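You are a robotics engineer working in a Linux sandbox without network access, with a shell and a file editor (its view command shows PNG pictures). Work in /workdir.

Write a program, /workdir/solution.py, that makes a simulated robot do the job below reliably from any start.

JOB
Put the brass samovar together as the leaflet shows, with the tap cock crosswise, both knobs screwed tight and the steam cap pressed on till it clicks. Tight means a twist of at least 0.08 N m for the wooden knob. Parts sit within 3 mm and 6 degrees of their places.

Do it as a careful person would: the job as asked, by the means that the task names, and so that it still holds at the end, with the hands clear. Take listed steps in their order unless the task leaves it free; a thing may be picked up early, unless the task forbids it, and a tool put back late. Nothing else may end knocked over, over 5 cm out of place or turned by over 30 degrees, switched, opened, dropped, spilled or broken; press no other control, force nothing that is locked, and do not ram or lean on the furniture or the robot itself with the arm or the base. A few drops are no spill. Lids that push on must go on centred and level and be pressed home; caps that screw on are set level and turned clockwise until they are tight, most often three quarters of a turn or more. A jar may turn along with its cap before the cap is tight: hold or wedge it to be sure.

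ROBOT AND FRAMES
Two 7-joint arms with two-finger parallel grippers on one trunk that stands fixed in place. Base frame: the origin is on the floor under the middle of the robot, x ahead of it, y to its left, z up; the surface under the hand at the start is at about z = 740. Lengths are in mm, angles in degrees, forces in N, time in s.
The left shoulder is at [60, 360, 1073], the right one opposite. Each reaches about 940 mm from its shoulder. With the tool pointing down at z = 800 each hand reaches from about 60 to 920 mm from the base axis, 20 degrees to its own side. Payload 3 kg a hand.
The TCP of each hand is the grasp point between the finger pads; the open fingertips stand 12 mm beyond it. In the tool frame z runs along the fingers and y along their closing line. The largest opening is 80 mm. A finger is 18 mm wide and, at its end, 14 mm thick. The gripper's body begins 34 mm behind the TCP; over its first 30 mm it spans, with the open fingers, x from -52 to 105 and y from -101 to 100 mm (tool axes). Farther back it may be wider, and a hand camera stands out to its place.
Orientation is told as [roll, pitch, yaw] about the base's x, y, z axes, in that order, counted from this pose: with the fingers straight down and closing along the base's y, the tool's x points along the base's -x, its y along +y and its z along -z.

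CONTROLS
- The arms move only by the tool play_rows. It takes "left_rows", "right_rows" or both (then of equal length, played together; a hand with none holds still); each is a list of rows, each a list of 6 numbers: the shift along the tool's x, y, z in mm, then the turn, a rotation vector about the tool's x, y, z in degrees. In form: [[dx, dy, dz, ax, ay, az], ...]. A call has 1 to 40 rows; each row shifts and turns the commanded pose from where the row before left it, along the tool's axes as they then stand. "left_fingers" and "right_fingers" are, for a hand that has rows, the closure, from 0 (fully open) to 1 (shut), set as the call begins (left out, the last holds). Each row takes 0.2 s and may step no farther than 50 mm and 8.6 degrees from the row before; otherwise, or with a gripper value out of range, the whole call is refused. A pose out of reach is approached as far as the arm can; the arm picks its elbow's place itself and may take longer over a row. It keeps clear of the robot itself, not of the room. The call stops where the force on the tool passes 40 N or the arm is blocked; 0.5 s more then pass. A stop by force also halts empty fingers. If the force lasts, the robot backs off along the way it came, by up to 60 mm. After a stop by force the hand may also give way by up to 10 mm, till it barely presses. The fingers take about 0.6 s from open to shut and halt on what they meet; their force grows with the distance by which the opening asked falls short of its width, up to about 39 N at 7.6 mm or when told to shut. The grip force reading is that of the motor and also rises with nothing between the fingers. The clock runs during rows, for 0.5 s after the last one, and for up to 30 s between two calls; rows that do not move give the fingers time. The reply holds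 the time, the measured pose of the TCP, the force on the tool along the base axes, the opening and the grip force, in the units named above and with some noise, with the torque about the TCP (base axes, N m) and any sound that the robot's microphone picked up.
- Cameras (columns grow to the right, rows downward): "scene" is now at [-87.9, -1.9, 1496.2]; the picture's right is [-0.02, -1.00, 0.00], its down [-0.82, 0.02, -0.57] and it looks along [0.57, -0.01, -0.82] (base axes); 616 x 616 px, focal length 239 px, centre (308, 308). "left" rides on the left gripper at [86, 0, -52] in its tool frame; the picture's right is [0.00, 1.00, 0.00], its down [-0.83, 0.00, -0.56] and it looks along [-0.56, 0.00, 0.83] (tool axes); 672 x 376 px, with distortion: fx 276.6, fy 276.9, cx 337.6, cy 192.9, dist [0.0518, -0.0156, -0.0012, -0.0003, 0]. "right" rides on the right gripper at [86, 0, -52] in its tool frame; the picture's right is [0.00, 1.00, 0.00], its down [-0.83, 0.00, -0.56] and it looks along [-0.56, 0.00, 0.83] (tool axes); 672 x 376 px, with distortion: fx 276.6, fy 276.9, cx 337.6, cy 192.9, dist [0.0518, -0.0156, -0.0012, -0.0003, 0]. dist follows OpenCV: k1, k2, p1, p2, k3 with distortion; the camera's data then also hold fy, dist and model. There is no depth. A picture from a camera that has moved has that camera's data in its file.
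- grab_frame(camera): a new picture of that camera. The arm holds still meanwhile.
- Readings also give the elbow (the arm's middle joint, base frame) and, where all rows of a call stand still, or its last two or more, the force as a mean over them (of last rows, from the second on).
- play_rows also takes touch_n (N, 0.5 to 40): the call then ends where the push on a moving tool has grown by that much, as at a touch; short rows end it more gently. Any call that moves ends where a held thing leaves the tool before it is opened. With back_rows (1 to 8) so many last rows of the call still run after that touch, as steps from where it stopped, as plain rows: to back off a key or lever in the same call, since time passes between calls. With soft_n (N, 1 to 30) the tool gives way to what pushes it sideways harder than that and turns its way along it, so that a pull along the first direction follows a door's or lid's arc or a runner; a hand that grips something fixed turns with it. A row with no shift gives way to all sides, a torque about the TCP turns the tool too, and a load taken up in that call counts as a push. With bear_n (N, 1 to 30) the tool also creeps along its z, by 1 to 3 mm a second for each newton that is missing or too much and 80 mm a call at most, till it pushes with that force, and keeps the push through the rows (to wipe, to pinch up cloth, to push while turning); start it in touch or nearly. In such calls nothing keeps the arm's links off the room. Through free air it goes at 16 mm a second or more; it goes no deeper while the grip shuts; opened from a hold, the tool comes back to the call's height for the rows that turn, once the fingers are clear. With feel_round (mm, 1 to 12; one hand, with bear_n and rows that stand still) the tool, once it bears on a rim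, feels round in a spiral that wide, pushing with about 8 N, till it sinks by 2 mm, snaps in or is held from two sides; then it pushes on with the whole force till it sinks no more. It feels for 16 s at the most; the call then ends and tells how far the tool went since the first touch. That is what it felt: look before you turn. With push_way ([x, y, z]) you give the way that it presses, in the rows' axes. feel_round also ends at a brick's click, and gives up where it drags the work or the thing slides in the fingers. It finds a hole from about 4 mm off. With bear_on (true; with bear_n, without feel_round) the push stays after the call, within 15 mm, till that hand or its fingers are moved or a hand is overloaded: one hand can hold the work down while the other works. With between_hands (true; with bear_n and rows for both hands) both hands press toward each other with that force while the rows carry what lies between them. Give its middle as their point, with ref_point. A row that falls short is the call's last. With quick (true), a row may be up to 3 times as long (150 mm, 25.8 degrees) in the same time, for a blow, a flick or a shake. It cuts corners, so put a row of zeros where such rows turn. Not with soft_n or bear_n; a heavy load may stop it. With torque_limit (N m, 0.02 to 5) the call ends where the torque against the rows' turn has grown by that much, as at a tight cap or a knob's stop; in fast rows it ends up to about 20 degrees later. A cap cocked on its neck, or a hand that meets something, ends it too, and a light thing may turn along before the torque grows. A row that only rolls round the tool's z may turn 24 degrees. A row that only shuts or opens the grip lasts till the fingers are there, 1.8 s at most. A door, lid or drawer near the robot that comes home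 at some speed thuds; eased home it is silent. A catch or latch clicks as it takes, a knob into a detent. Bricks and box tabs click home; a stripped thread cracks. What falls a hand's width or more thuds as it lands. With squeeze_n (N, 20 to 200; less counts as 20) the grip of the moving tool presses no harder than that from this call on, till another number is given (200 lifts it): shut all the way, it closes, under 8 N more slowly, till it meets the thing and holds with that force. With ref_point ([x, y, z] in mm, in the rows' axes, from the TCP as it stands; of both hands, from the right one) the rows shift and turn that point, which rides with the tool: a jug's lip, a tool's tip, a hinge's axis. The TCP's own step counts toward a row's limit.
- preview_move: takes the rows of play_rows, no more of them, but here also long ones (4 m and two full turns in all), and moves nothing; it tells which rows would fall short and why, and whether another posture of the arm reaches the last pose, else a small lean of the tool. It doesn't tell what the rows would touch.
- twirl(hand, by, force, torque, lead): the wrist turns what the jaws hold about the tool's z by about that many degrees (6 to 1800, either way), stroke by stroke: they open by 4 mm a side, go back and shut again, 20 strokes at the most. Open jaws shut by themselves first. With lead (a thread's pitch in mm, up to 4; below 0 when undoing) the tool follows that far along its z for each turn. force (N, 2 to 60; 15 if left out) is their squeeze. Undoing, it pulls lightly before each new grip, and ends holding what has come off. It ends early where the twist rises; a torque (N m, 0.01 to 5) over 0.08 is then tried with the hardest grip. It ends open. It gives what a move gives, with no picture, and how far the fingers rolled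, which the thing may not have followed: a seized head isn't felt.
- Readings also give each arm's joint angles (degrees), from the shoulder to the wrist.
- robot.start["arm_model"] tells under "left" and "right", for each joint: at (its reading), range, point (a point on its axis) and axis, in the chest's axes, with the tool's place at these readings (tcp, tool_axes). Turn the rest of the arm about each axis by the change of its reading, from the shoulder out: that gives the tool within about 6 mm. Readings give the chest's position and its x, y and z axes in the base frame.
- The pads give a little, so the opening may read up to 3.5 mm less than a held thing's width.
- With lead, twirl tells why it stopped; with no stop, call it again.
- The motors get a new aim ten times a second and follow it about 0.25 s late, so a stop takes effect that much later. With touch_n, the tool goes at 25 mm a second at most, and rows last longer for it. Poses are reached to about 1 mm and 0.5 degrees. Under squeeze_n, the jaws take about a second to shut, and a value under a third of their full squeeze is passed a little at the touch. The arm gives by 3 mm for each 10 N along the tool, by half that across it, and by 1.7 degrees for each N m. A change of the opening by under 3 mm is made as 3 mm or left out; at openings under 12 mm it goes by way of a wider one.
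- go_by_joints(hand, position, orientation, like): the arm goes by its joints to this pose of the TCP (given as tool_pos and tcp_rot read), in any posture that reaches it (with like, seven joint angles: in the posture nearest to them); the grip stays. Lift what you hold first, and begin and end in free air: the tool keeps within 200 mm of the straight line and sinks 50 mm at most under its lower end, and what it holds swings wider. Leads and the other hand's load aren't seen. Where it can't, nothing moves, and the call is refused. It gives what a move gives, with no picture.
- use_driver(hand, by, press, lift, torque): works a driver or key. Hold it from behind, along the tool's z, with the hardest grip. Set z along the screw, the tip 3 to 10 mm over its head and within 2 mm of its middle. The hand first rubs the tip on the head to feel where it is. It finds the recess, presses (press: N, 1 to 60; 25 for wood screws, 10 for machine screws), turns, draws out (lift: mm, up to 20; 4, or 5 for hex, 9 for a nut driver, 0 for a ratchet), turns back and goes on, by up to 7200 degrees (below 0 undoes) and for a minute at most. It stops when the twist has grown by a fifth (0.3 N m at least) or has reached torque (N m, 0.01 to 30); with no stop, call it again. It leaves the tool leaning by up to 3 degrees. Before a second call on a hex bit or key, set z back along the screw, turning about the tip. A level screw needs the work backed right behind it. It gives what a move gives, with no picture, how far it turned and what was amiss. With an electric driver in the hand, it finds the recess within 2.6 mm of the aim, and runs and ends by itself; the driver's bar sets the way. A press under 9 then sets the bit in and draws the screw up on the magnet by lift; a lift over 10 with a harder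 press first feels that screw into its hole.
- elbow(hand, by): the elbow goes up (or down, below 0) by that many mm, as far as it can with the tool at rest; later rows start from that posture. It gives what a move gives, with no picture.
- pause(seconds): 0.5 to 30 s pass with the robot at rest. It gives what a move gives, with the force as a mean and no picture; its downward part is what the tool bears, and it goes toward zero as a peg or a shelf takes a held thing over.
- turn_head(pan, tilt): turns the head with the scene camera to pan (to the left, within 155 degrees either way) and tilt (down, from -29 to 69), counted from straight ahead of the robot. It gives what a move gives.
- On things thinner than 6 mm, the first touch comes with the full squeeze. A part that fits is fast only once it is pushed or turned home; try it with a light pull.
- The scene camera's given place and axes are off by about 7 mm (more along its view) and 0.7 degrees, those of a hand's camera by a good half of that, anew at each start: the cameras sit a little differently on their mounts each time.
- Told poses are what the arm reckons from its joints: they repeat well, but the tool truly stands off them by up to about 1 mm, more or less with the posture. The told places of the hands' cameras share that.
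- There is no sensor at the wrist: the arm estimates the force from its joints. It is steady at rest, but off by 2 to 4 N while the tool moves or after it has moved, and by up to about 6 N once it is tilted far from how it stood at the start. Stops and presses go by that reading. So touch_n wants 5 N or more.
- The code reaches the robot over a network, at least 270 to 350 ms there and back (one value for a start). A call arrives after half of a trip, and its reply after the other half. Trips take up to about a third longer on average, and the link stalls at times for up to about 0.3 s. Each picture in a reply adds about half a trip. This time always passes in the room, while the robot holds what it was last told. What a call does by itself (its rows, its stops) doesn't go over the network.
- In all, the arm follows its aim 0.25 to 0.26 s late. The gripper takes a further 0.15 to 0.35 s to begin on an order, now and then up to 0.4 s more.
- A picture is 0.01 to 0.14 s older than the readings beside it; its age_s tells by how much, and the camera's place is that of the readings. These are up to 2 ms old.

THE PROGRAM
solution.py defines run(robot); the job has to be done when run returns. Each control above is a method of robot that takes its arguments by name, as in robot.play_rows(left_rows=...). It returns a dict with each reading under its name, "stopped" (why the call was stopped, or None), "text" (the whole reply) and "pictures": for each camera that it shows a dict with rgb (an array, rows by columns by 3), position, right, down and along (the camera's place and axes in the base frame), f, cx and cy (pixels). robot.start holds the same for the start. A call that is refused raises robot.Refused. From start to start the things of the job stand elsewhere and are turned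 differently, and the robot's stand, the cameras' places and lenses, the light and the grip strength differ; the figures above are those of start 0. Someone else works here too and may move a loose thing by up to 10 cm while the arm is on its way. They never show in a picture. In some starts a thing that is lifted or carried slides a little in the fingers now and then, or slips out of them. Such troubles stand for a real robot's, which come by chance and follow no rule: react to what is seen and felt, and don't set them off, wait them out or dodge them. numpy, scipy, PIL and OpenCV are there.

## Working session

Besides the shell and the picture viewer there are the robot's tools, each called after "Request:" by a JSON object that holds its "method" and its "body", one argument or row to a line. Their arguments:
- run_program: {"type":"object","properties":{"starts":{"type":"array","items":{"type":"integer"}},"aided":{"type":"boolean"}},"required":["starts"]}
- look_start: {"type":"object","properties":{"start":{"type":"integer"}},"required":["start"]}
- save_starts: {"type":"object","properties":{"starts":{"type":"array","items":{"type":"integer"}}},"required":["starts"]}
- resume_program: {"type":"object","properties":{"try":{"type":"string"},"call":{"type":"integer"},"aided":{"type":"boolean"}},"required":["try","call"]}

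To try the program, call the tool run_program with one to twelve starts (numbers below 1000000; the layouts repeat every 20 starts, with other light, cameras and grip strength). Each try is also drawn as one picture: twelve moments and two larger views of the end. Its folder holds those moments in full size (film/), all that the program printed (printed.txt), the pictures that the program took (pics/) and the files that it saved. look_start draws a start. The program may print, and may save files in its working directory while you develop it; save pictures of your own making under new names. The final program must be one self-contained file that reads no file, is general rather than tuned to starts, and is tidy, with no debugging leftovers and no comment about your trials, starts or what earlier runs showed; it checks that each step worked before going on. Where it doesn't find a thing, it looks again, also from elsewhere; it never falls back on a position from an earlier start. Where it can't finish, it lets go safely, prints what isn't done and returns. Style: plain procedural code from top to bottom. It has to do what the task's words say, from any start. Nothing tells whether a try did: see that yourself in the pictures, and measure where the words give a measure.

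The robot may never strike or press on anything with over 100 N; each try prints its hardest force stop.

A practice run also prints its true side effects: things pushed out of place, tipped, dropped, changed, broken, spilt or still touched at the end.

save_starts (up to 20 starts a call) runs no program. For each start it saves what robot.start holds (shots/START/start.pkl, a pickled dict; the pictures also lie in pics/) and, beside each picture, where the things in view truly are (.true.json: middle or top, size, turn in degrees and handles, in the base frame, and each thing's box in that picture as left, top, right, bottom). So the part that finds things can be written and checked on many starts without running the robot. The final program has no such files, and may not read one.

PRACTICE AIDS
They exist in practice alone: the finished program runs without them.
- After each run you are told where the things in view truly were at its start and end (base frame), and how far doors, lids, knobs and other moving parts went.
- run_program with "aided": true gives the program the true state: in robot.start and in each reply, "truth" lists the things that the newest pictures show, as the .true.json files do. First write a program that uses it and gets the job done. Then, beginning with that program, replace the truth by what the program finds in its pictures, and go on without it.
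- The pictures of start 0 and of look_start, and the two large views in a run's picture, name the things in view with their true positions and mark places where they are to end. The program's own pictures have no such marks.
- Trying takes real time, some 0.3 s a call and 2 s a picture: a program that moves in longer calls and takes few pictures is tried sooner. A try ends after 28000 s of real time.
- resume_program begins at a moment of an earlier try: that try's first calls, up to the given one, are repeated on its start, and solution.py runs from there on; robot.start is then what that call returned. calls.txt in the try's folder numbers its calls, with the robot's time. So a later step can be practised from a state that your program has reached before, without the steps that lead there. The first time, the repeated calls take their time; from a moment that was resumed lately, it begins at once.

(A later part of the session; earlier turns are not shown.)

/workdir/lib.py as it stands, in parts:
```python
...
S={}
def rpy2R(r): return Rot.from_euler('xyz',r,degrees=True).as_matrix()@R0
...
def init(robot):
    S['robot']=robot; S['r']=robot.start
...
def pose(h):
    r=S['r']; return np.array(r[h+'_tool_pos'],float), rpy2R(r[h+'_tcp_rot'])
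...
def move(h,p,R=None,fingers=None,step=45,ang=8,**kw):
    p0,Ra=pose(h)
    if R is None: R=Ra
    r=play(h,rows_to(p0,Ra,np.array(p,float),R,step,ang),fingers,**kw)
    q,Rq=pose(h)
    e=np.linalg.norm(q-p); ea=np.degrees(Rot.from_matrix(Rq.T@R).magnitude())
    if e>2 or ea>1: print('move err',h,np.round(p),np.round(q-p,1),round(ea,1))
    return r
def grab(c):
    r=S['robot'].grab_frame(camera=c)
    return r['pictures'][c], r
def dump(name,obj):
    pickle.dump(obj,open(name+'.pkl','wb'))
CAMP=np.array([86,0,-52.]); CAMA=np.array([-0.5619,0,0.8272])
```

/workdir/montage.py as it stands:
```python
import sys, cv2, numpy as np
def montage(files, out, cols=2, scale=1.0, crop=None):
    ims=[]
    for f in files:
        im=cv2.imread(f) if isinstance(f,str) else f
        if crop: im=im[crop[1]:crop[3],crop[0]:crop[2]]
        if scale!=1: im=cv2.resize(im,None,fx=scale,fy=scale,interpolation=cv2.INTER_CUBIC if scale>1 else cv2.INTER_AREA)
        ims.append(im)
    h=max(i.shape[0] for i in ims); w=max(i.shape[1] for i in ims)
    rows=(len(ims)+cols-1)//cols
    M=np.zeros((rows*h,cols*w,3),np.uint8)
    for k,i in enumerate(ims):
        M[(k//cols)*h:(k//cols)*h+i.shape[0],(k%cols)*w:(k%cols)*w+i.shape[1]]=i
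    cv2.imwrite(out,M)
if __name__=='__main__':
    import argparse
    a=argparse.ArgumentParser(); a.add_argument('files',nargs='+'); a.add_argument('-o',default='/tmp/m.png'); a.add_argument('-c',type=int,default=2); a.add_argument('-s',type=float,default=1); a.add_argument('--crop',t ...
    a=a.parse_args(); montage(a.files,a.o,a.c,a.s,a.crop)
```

View /tmp/m.png

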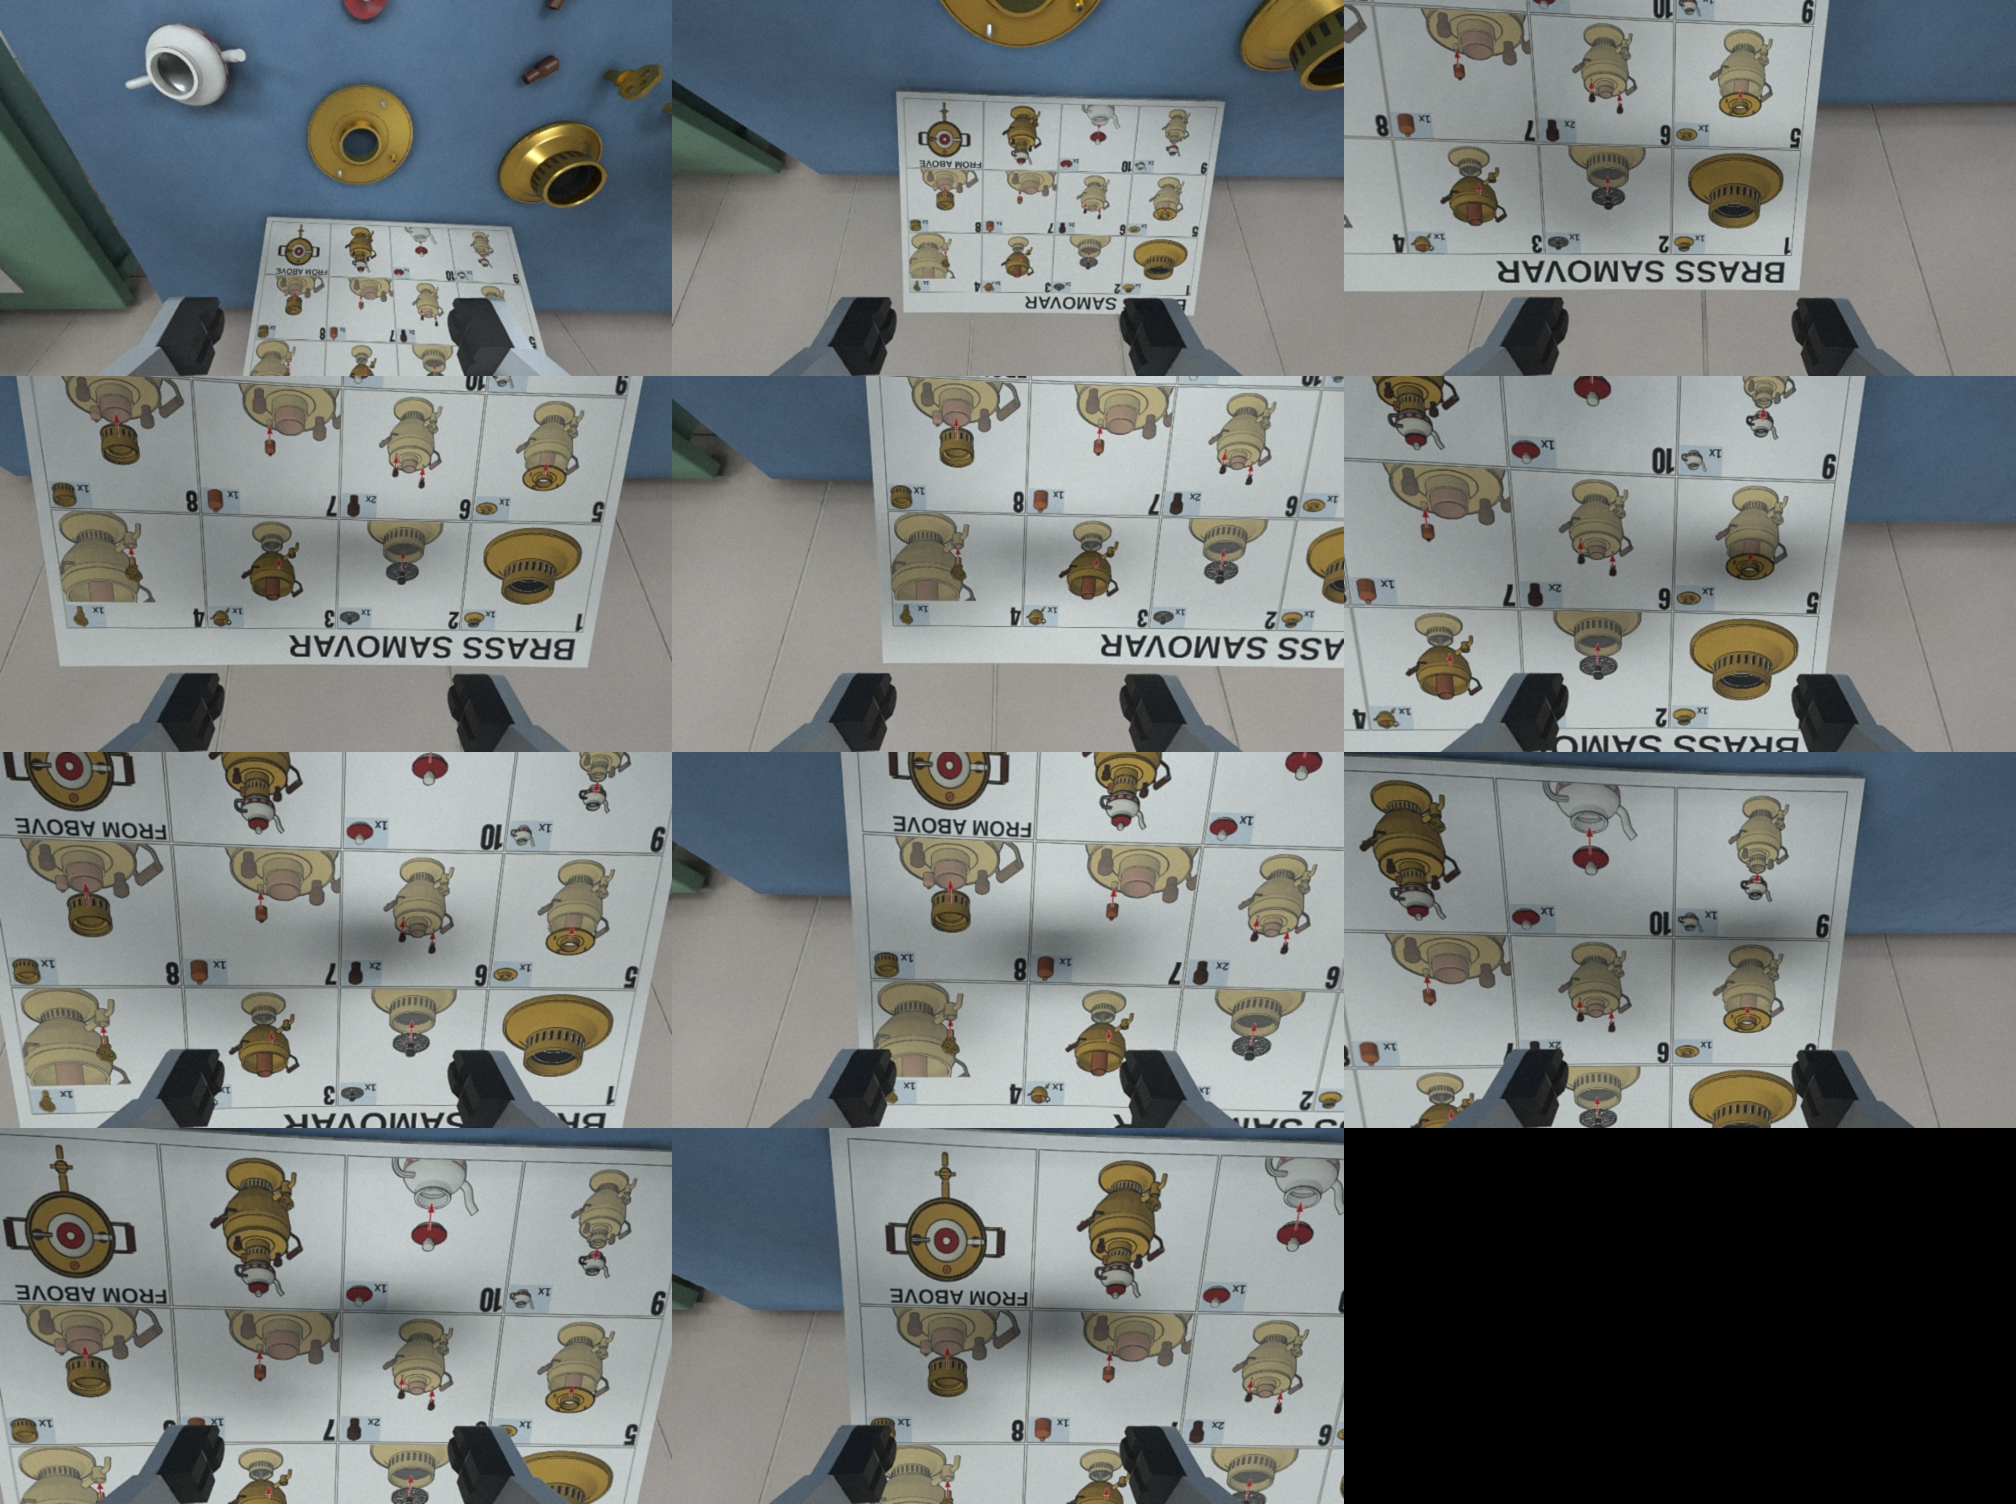

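```bash
cd /workdir; python3 - <<'E'
import cv2
from montage import montage
P='runs/003_start1/pics/'
ims=[cv2.rotate(cv2.imread(P+f+'_right.png'),cv2.ROTATE_180) for f in ['007','021']]
montage(ims,'/tmp/m.png',1,2.6)
E
```

```text
(no output)
```

View /tmp/m.png

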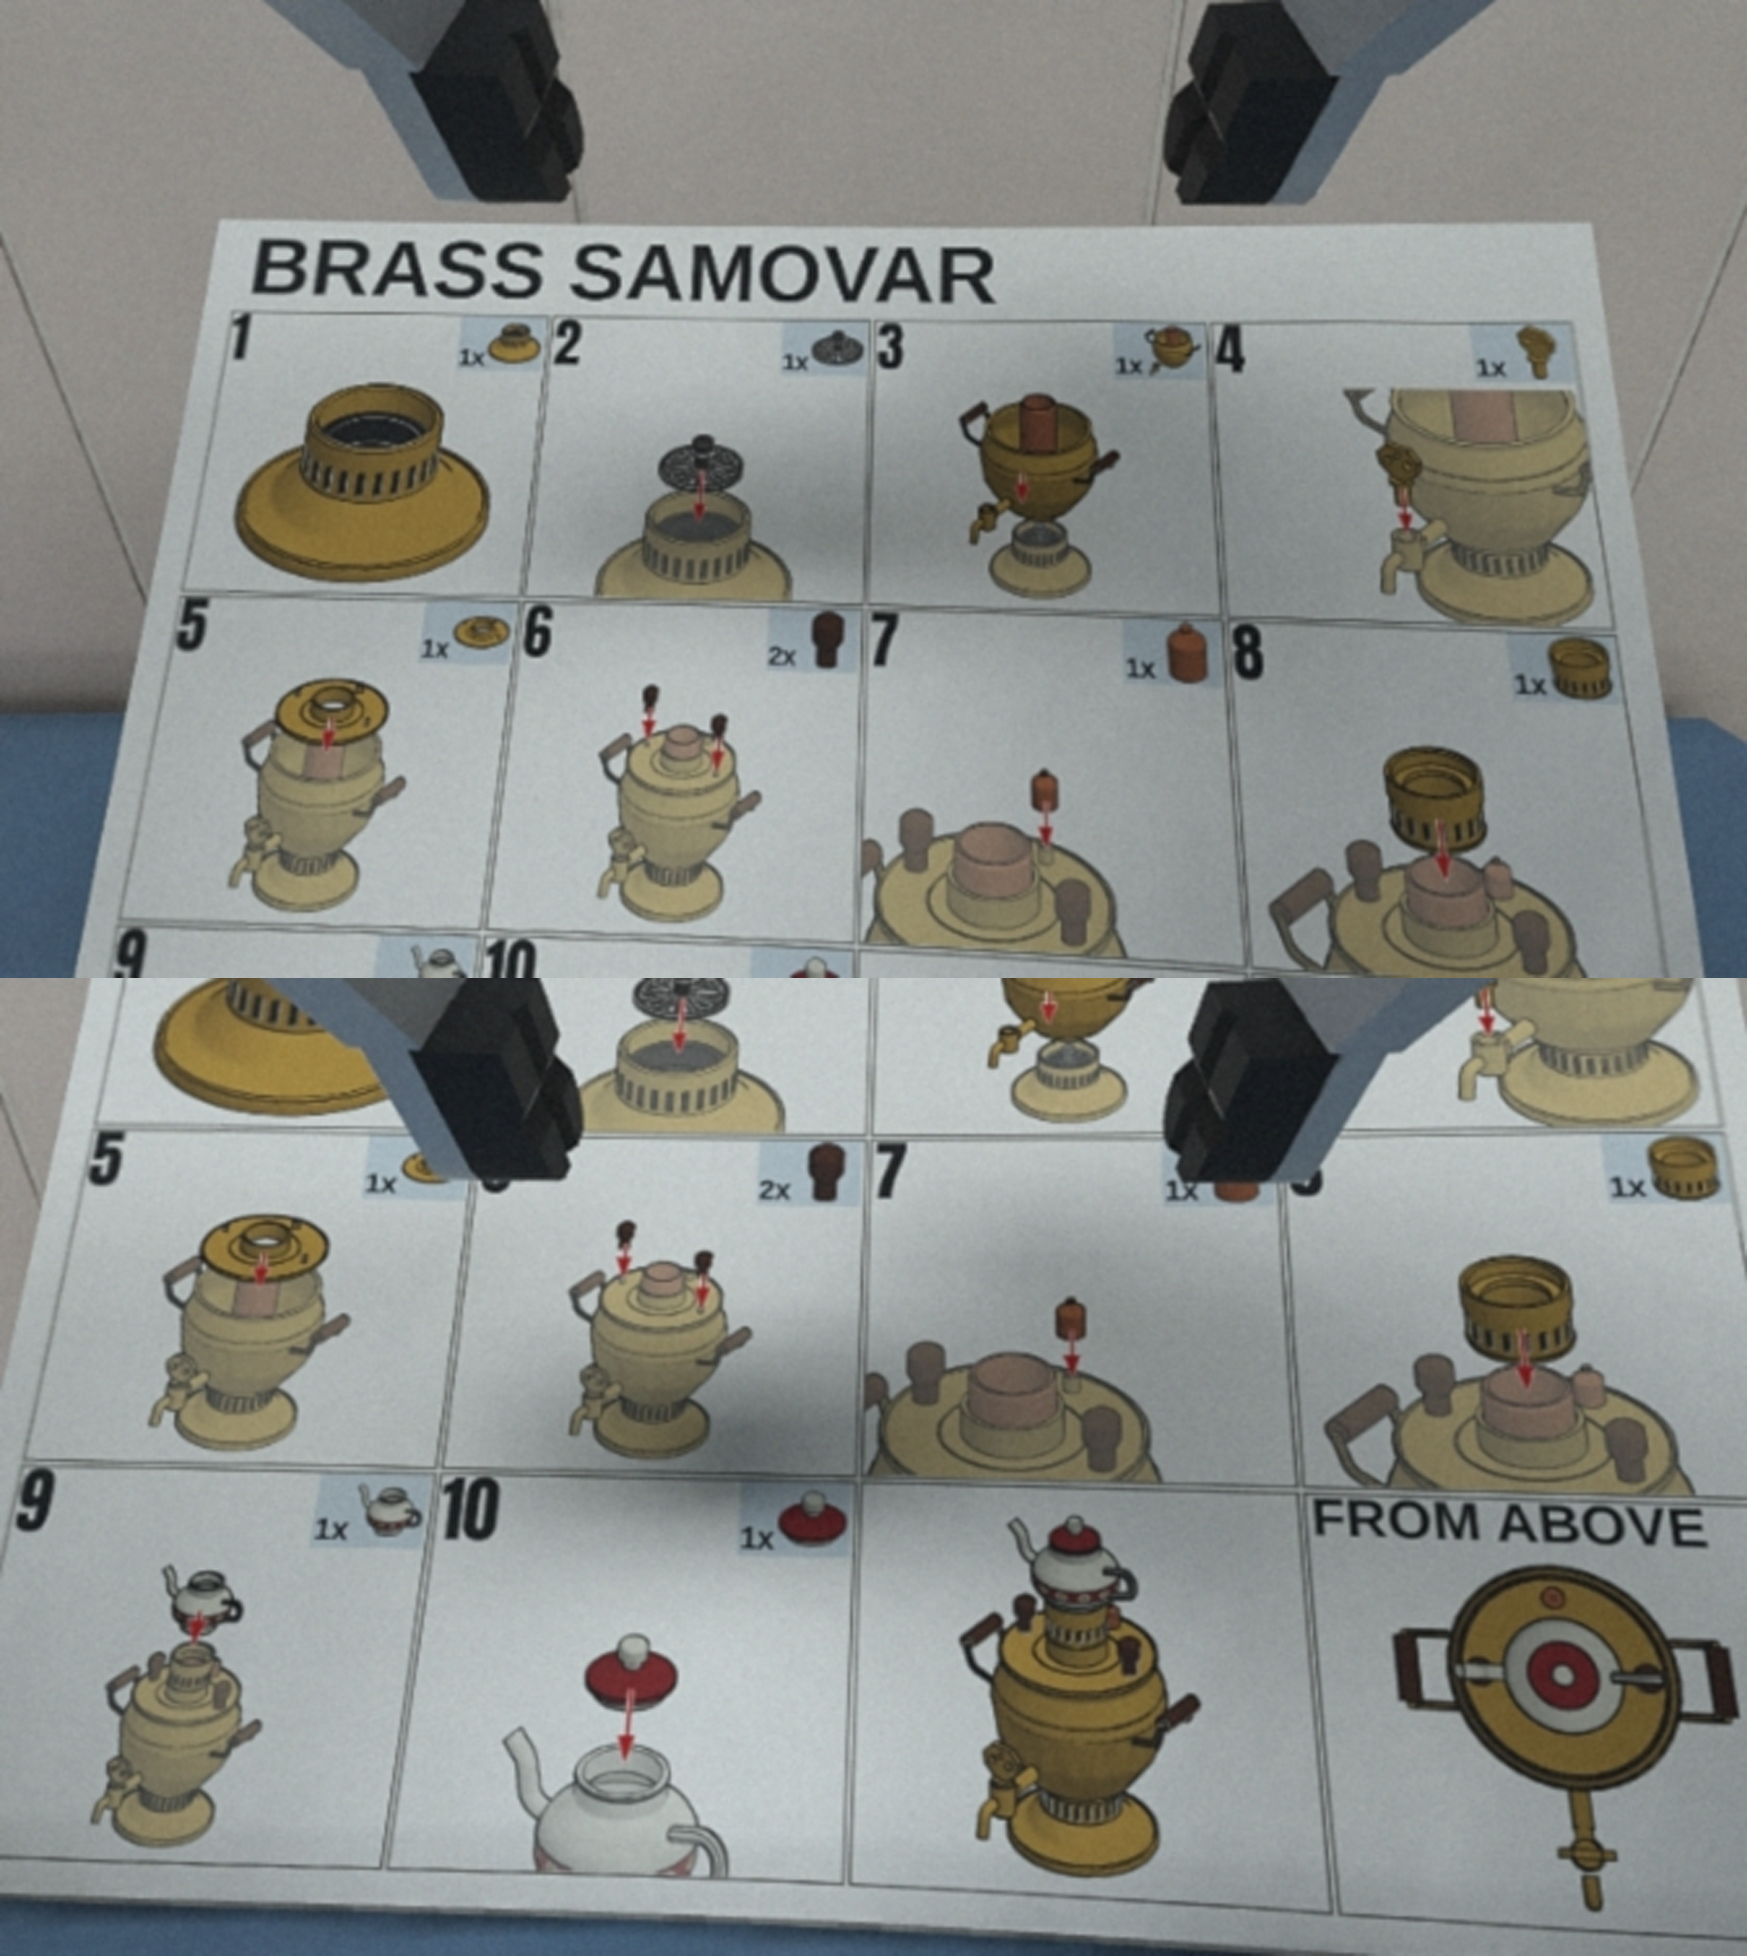

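```bash
cd /workdir; cat >> lib.py <<'E'
def truth(name=None):
    t=S['r'].get('truth')
    return t if name is None else [x for x in t if x['name']==name]
def yawR(yaw,tilt=0):
    return rpy2R([0,tilt,yaw])
def look(h,pt,dist,yaw,tilt=0,up=0):
    R=yawR(yaw,tilt)
    a=R@Rot.from_euler('y',up,degrees=True).as_matrix()@CAMA
    cam=np.array(pt,float)-a*dist
    p=cam-R@CAMP
    p0,Ra=pose(h)
    zs=max(p0[2],p[2])
    if np.linalg.norm((p-p0)[:2])>120: zs=max(zs,980)
    if zs>p0[2]+1: move(h,[p0[0],p0[1],zs])
    move(h,[p[0],p[1],zs],R)
    move(h,p,R)
    pic,r=grab(h)
    S.setdefault('shots',[]).append(dict(h=h,pic=pic,pose=pose(h),tag=S.get('tag'),q=S['r'][h+'_joint angles']))
    return pic
E
cat > e2.py <<'E'
def run(robot):
    init(robot)
    h='right'
    move('left',[350,560,1100])
    for tag,pt,d in [('foot',[555,36,780],200),('lid',[680,-321,755],190),('crown',[634,-168,765],150),('teapot',[496,-454,785],190),('tlid',[717,-495,755],150),('knobs',[690,-33,750],150)]:
        S['tag']=tag
        for yaw,tilt in [(0,0),(-60,0),(60,0),(0,25),(0,-22)]:
            look(h,pt,d,yaw,tilt,up=8)
    move(h,[400,-400,1100],yawR(0))
    h='left'
    for tag,pt,d in [('foot',[555,36,780],200),('grate',[495,243,750],150),('cock',[515,153,770],160),('cap',[458,142,750],150),('block',[490,362,760],150),('boiler',[701,287,860],270)]:
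        S['tag']=tag
        for yaw,tilt in [(0,0),(-60,0),(60,0),(0,25),(0,-22)]:
            look(h,pt,d,yaw,tilt,up=8)
    dump('shots',S['shots'])
E
python3 - <<'E'
import sys; sys.path.insert(0,'/workdir')
from lib import *
for tilt in (0,25,-22):
  for d in (150,190):
    R=yawR(0,tilt); a=R@Rot.from_euler('y',8,degrees=True).as_matrix()@CAMA
    print(tilt,d,a.round(2),(-a*d-R@CAMP).round(0), (-a*d).round(0))
E
```

```text
0 150 [ 0.44  0.   -0.9 ] [20. -0. 83.] [-66.  -0. 135.]
0 190 [ 0.44  0.   -0.9 ] [  2.  -0. 118.] [-84.  -0. 170.]
25 150 [ 0.02  0.   -1.  ] [53. -0. 66.] [ -3.  -0. 150.]
25 190 [ 0.02  0.   -1.  ] [ 52.  -0. 106.] [ -4.  -0. 190.]
-22 150 [ 0.75  0.   -0.67] [-13.  -0.  84.] [-112.   -0.  100.]
-22 190 [ 0.75  0.   -0.67] [-42.  -0. 111.] [-142.   -0.  127.]
```

```bash
cd /workdir; cat lib.py e2.py > solution.py
```

```text
(no output)
```

Request:
{"method": "run_program", "body": {
  "starts": [4],
  "aided": true
}}

```text
start 4: the program ran to its end; ended at 310 s after 200 calls; force stops 0; side effects: none; picture: runs/004_start4/film.png
truly, at the start (base frame, mm): samovar foot middle [555.0, 36.0, 771.0], turned 170.0 degrees; fire grate middle [495.0, 243.0, 753.0], turned 90.0 degrees; samovar boiler middle [701.0, 287.0, 824.0], turned -86.0 degrees; tap cock middle [515.0, 153.0, 769.0], turned 86.0 degrees; samovar lid middle [680.0, -321.0, 754.0], turned -86.0 degrees; samovar crown middle [634.0, -168.0, 760.0], turned -55.0 degrees; small teapot middle [496.0, -454.0, 776.0], turned -152.0 degrees; small teapot lid middle [717.0, -495.0, 755.0], turned 155.0 degrees; wooden knob middle [698.0, -11.0, 751.0], turned -160.0 degrees; wooden knob middle [681.0, -55.0, 751.0], turned 0.0 degrees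; steam cap middle [458.0, 142.0, 748.0], turned 179.0 degrees
truly, at the end (base frame, mm): samovar foot middle [555.0, 36.0, 771.0], turned 170.0 degrees; fire grate middle [495.0, 243.0, 753.0], turned 90.0 degrees; samovar boiler middle [701.0, 287.0, 824.0], turned -86.0 degrees; tap cock middle [515.0, 153.0, 769.0], turned 86.0 degrees; samovar lid middle [680.0, -321.0, 754.0], turned -86.0 degrees; samovar crown middle [634.0, -168.0, 760.0], turned -55.0 degrees; small teapot middle [496.0, -454.0, 776.0], turned -152.0 degrees; small teapot lid middle [717.0, -495.0, 755.0], turned 155.0 degrees; wooden knob middle [698.0, -11.0, 751.0], turned -160.0 degrees; wooden knob middle [681.0, -55.0, 751.0], turned 0.0 degrees; steam cap middle [458.0, 142.0, 748.0], turned 179.0 degrees
move err right [ 770. -495.  837.] [-4.4  2.4 -0.4] 3.3
move err right [ 770. -495.  821.] [-4.6  1.7 12.3] 2.9
move err right [710. -33. 980.] [ 1.8 -0.5  1.3] 0.4
move err right [743. -33. 832.] [-16.3   4.8   0.2] 21.0
move err right [743. -33. 816.] [-16.1   3.9  15.7] 20.6
move err right [ 400 -400 1100] [0.2 1.9 1.5] 0.2
move err left [ 478.  362. 1050.] [ 0.7 -1.7 -1.3] 0.1
move err left [ 751.  287. 1051.] [-7.  -3.8 -0.6] 6.7
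move err left [ 751.  287. 1046.] [-7.3 -3.1  3. ] 5.7
```

```bash
cd /workdir; ls runs; ls runs/*start4 
```

```text
002_start1
003_start1
004_start4
calls.txt
film
film.png
pics
printed.txt
shots.pkl
solution.py
```

```bash
cd /workdir; cat > view1.py <<'E'
import pickle,sys,cv2,numpy as np
from montage import montage
sh=pickle.load(open(sys.argv[1],'rb'))
tags=sys.argv[2].split(',')
w=int(sys.argv[3]); sc=float(sys.argv[4])
ims=[]
for k,s in enumerate(sh):
    if s['tag'] in tags:
        im=s['pic']['rgb'][:,:,::-1]
        im=im[max(0,153-w):153+w,337-w:337+w]
        im=cv2.resize(cv2.rotate(im,cv2.ROTATE_180),None,fx=sc,fy=sc,interpolation=cv2.INTER_CUBIC)
        cv2.putText(im,str(k),(5,20),0,0.7,(0,255,255),2)
        ims.append(im)
montage(ims,'/tmp/m.png',5)
E
python3 view1.py runs/004_start4/shots.pkl foot,lid,teapot,boiler 130 1.5; cp /tmp/m.png /tmp/m1.png; python3 view1.py runs/004_start4/shots.pkl crown,tlid,knobs,grate,cock,cap,block 65 2.6
```

```text
(no output)
```

View /tmp/m1.png

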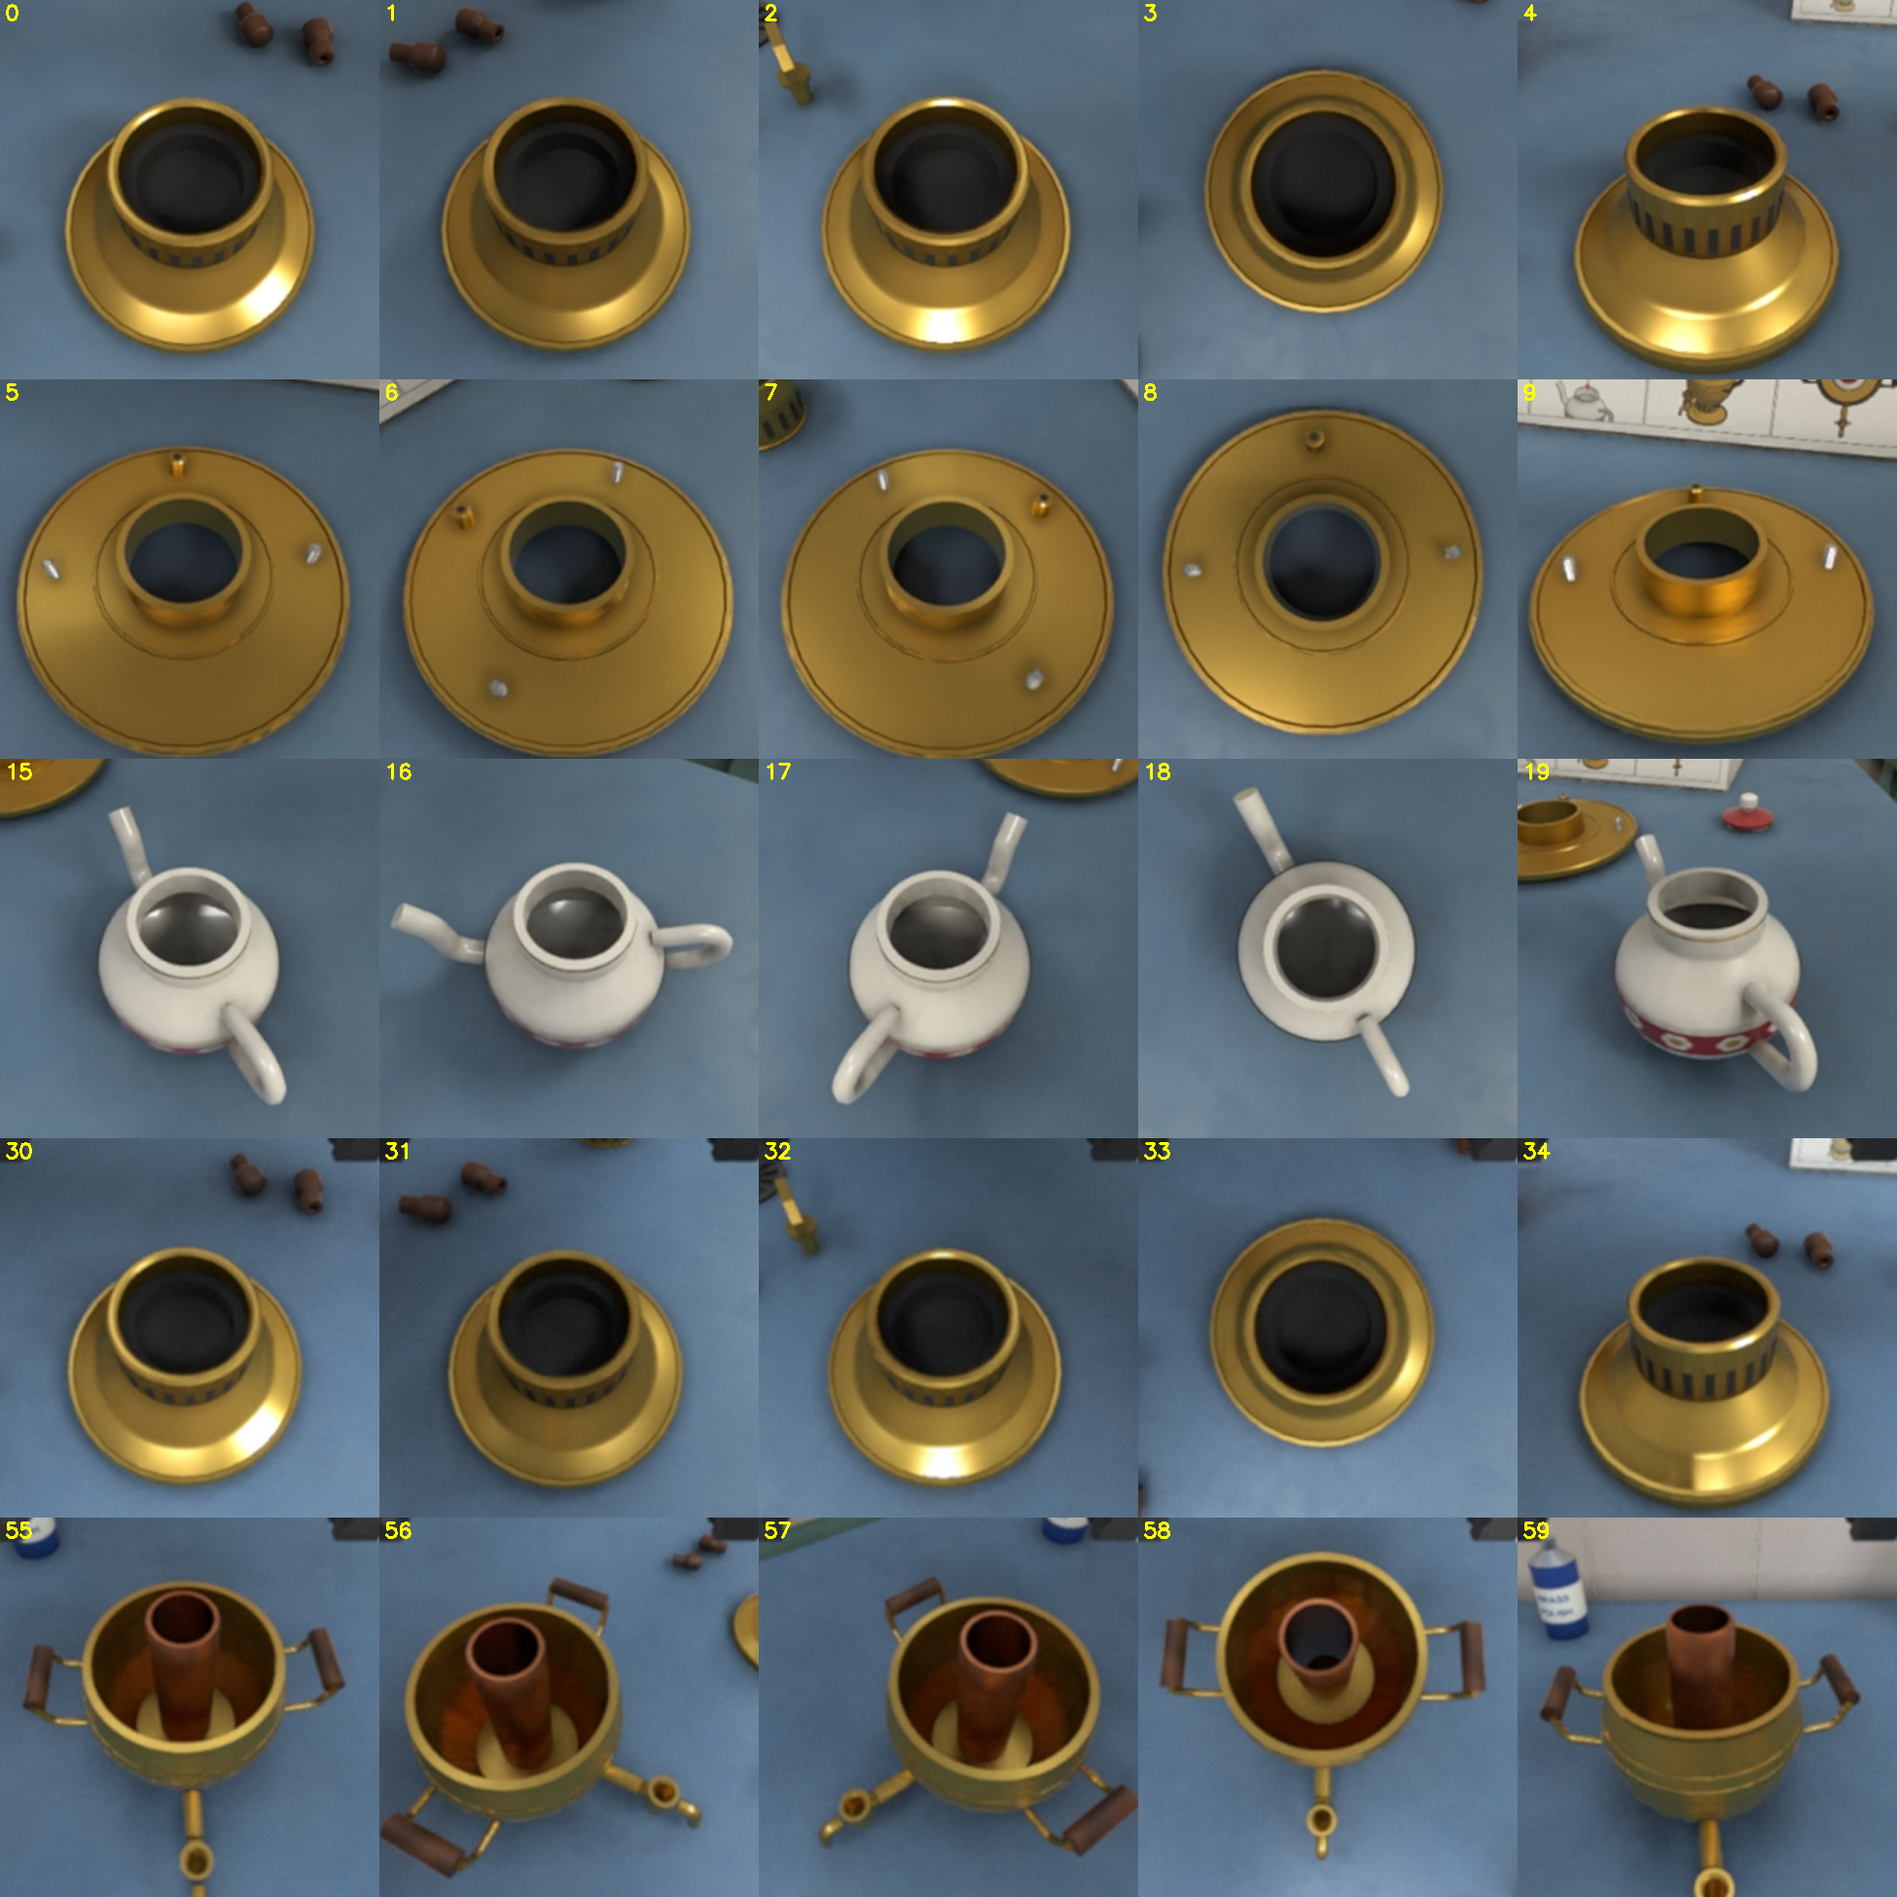

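View /tmp/m.png

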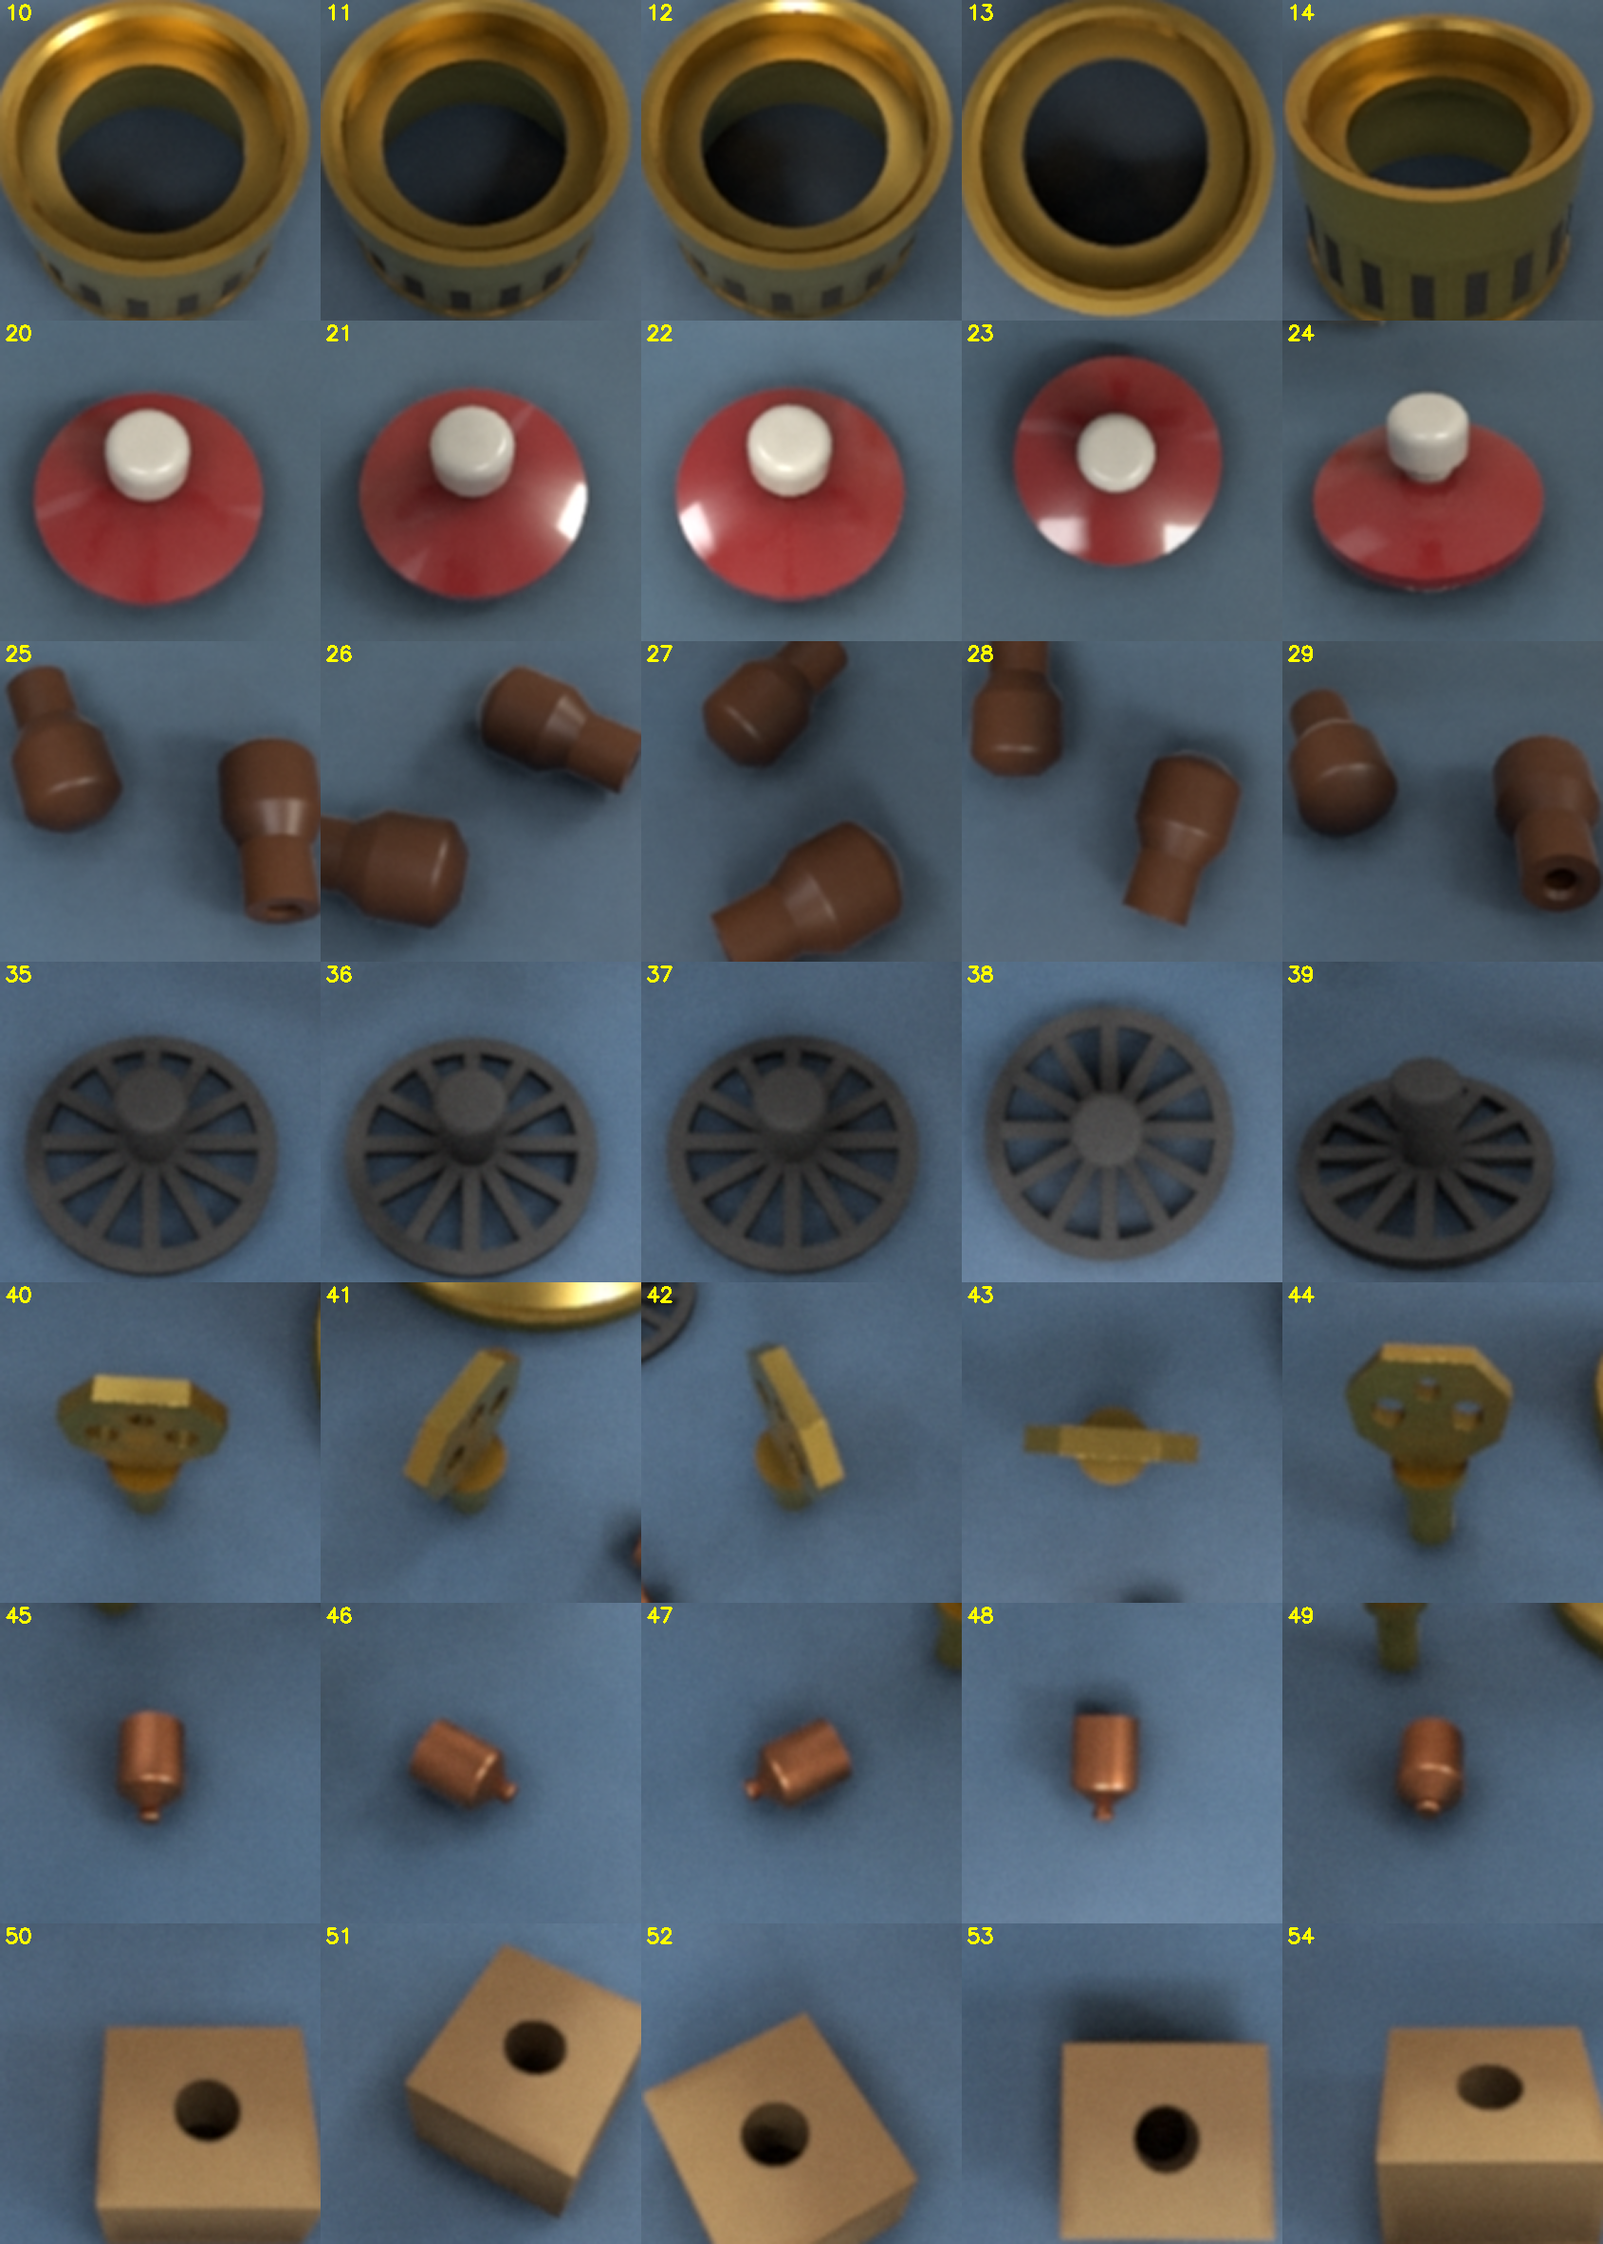

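```bash
cd /workdir
python3 - <<'E'
import pickle,numpy as np
sh=pickle.load(open('runs/004_start4/shots.pkl','rb'))
A=[];B=[]
for s in sh:
    p,R=s['pose']; pic=s['pic']
    A.append(R.T@(np.array(pic['position'])-p)); B.append(R.T@np.array([pic['right'],pic['down'],pic['along']]).T)
A=np.array(A);B=np.array(B)
for sl in (slice(0,30),slice(30,60)):
    print(A[sl].mean(0),A[sl].std(0)); print(B[sl].mean(0).round(5),B[sl].std(0).round(4))
print({k:v for k,v in sh[0]['pic'].items() if k!='rgb'})
for s in range(6):
    st=pickle.load(open(f'shots/{s}/start.pkl','rb'))
    for c in ('left','right'):
        p=st['pictures'][c]; print(s,c,p['f'],p['fy'],p['cx'],p['cy'],p['dist'])
E
```

```text
[ 86.06956322   0.30216726 -51.63073102] [0.24935969 0.29265774 0.20680432]
[[ 1.54000e-03 -8.26770e-01 -5.62540e-01]
 [ 1.00001e+00  2.08000e-03 -3.00000e-04]
 [ 1.40000e-03 -5.62550e-01  8.26770e-01]] [[0.0006 0.0006 0.0008]
 [0.     0.0007 0.0008]
 [0.0009 0.0009 0.0006]]
[ 86.17764573  -0.37321477 -51.61480084] [0.34186856 0.32613116 0.19879373]
[[ 1.5100e-03 -8.2671e-01 -5.6263e-01]
 [ 9.9999e-01  1.9800e-03 -2.1000e-04]
 [ 1.3000e-03 -5.6263e-01  8.2671e-01]] [[0.0009 0.0006 0.0009]
 [0.     0.001  0.0007]
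 [0.0009 0.0008 0.0006]]
{'position': array([467.8,  37.9, 959.2]), 'right': array([-6.0e-04,  1.0e+00, -1.9e-03]), 'down': array([0.8272, 0.0016, 0.5619]), 'along': array([ 0.5619, -0.0013, -0.8272]), 'f': 276.6, 'cx': 337.6, 'cy': 192.9, 'fy': 276.9, 'dist': array([ 0.0518, -0.0156, -0.0012, -0.0003,  0.    ]), 'model': 'radial', 'age_s': 0.068}
0 left 276.6 276.9 337.6 192.9 [ 0.0518 -0.0156 -0.0012 -0.0003  0.    ]
0 right 276.6 276.9 337.6 192.9 [ 0.0518 -0.0156 -0.0012 -0.0003  0.    ]
1 left 276.6 276.9 337.6 192.9 [ 0.0518 -0.0156 -0.0012 -0.0003  0.    ]
1 right 276.6 276.9 337.6 192.9 [ 0.0518 -0.0156 -0.0012 -0.0003  0.    ]
2 left 276.6 276.9 337.6 192.9 [ 0.0518 -0.0156 -0.0012 -0.0003  0.    ]
2 right 276.6 276.9 337.6 192.9 [ 0.0518 -0.0156 -0.0012 -0.0003  0.    ]
3 left 276.6 276.9 337.6 192.9 [ 0.0518 -0.0156 -0.0012 -0.0003  0.    ]
3 right 276.6 276.9 337.6 192.9 [ 0.0518 -0.0156 -0.0012 -0.0003  0.    ]
4 left 276.6 276.9 337.6 192.9 [ 0.0518 -0.0156 -0.0012 -0.0003  0.    ]
4 right 276.6 276.9 337.6 192.9 [ 0.0518 -0.0156 -0.0012 -0.0003  0.    ]
5 left 276.6 276.9 337.6 192.9 [ 0.0518 -0.0156 -0.0012 -0.0003  0.    ]
5 right 276.6 276.9 337.6 192.9 [ 0.0518 -0.0156 -0.0012 -0.0003  0.    ]
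```

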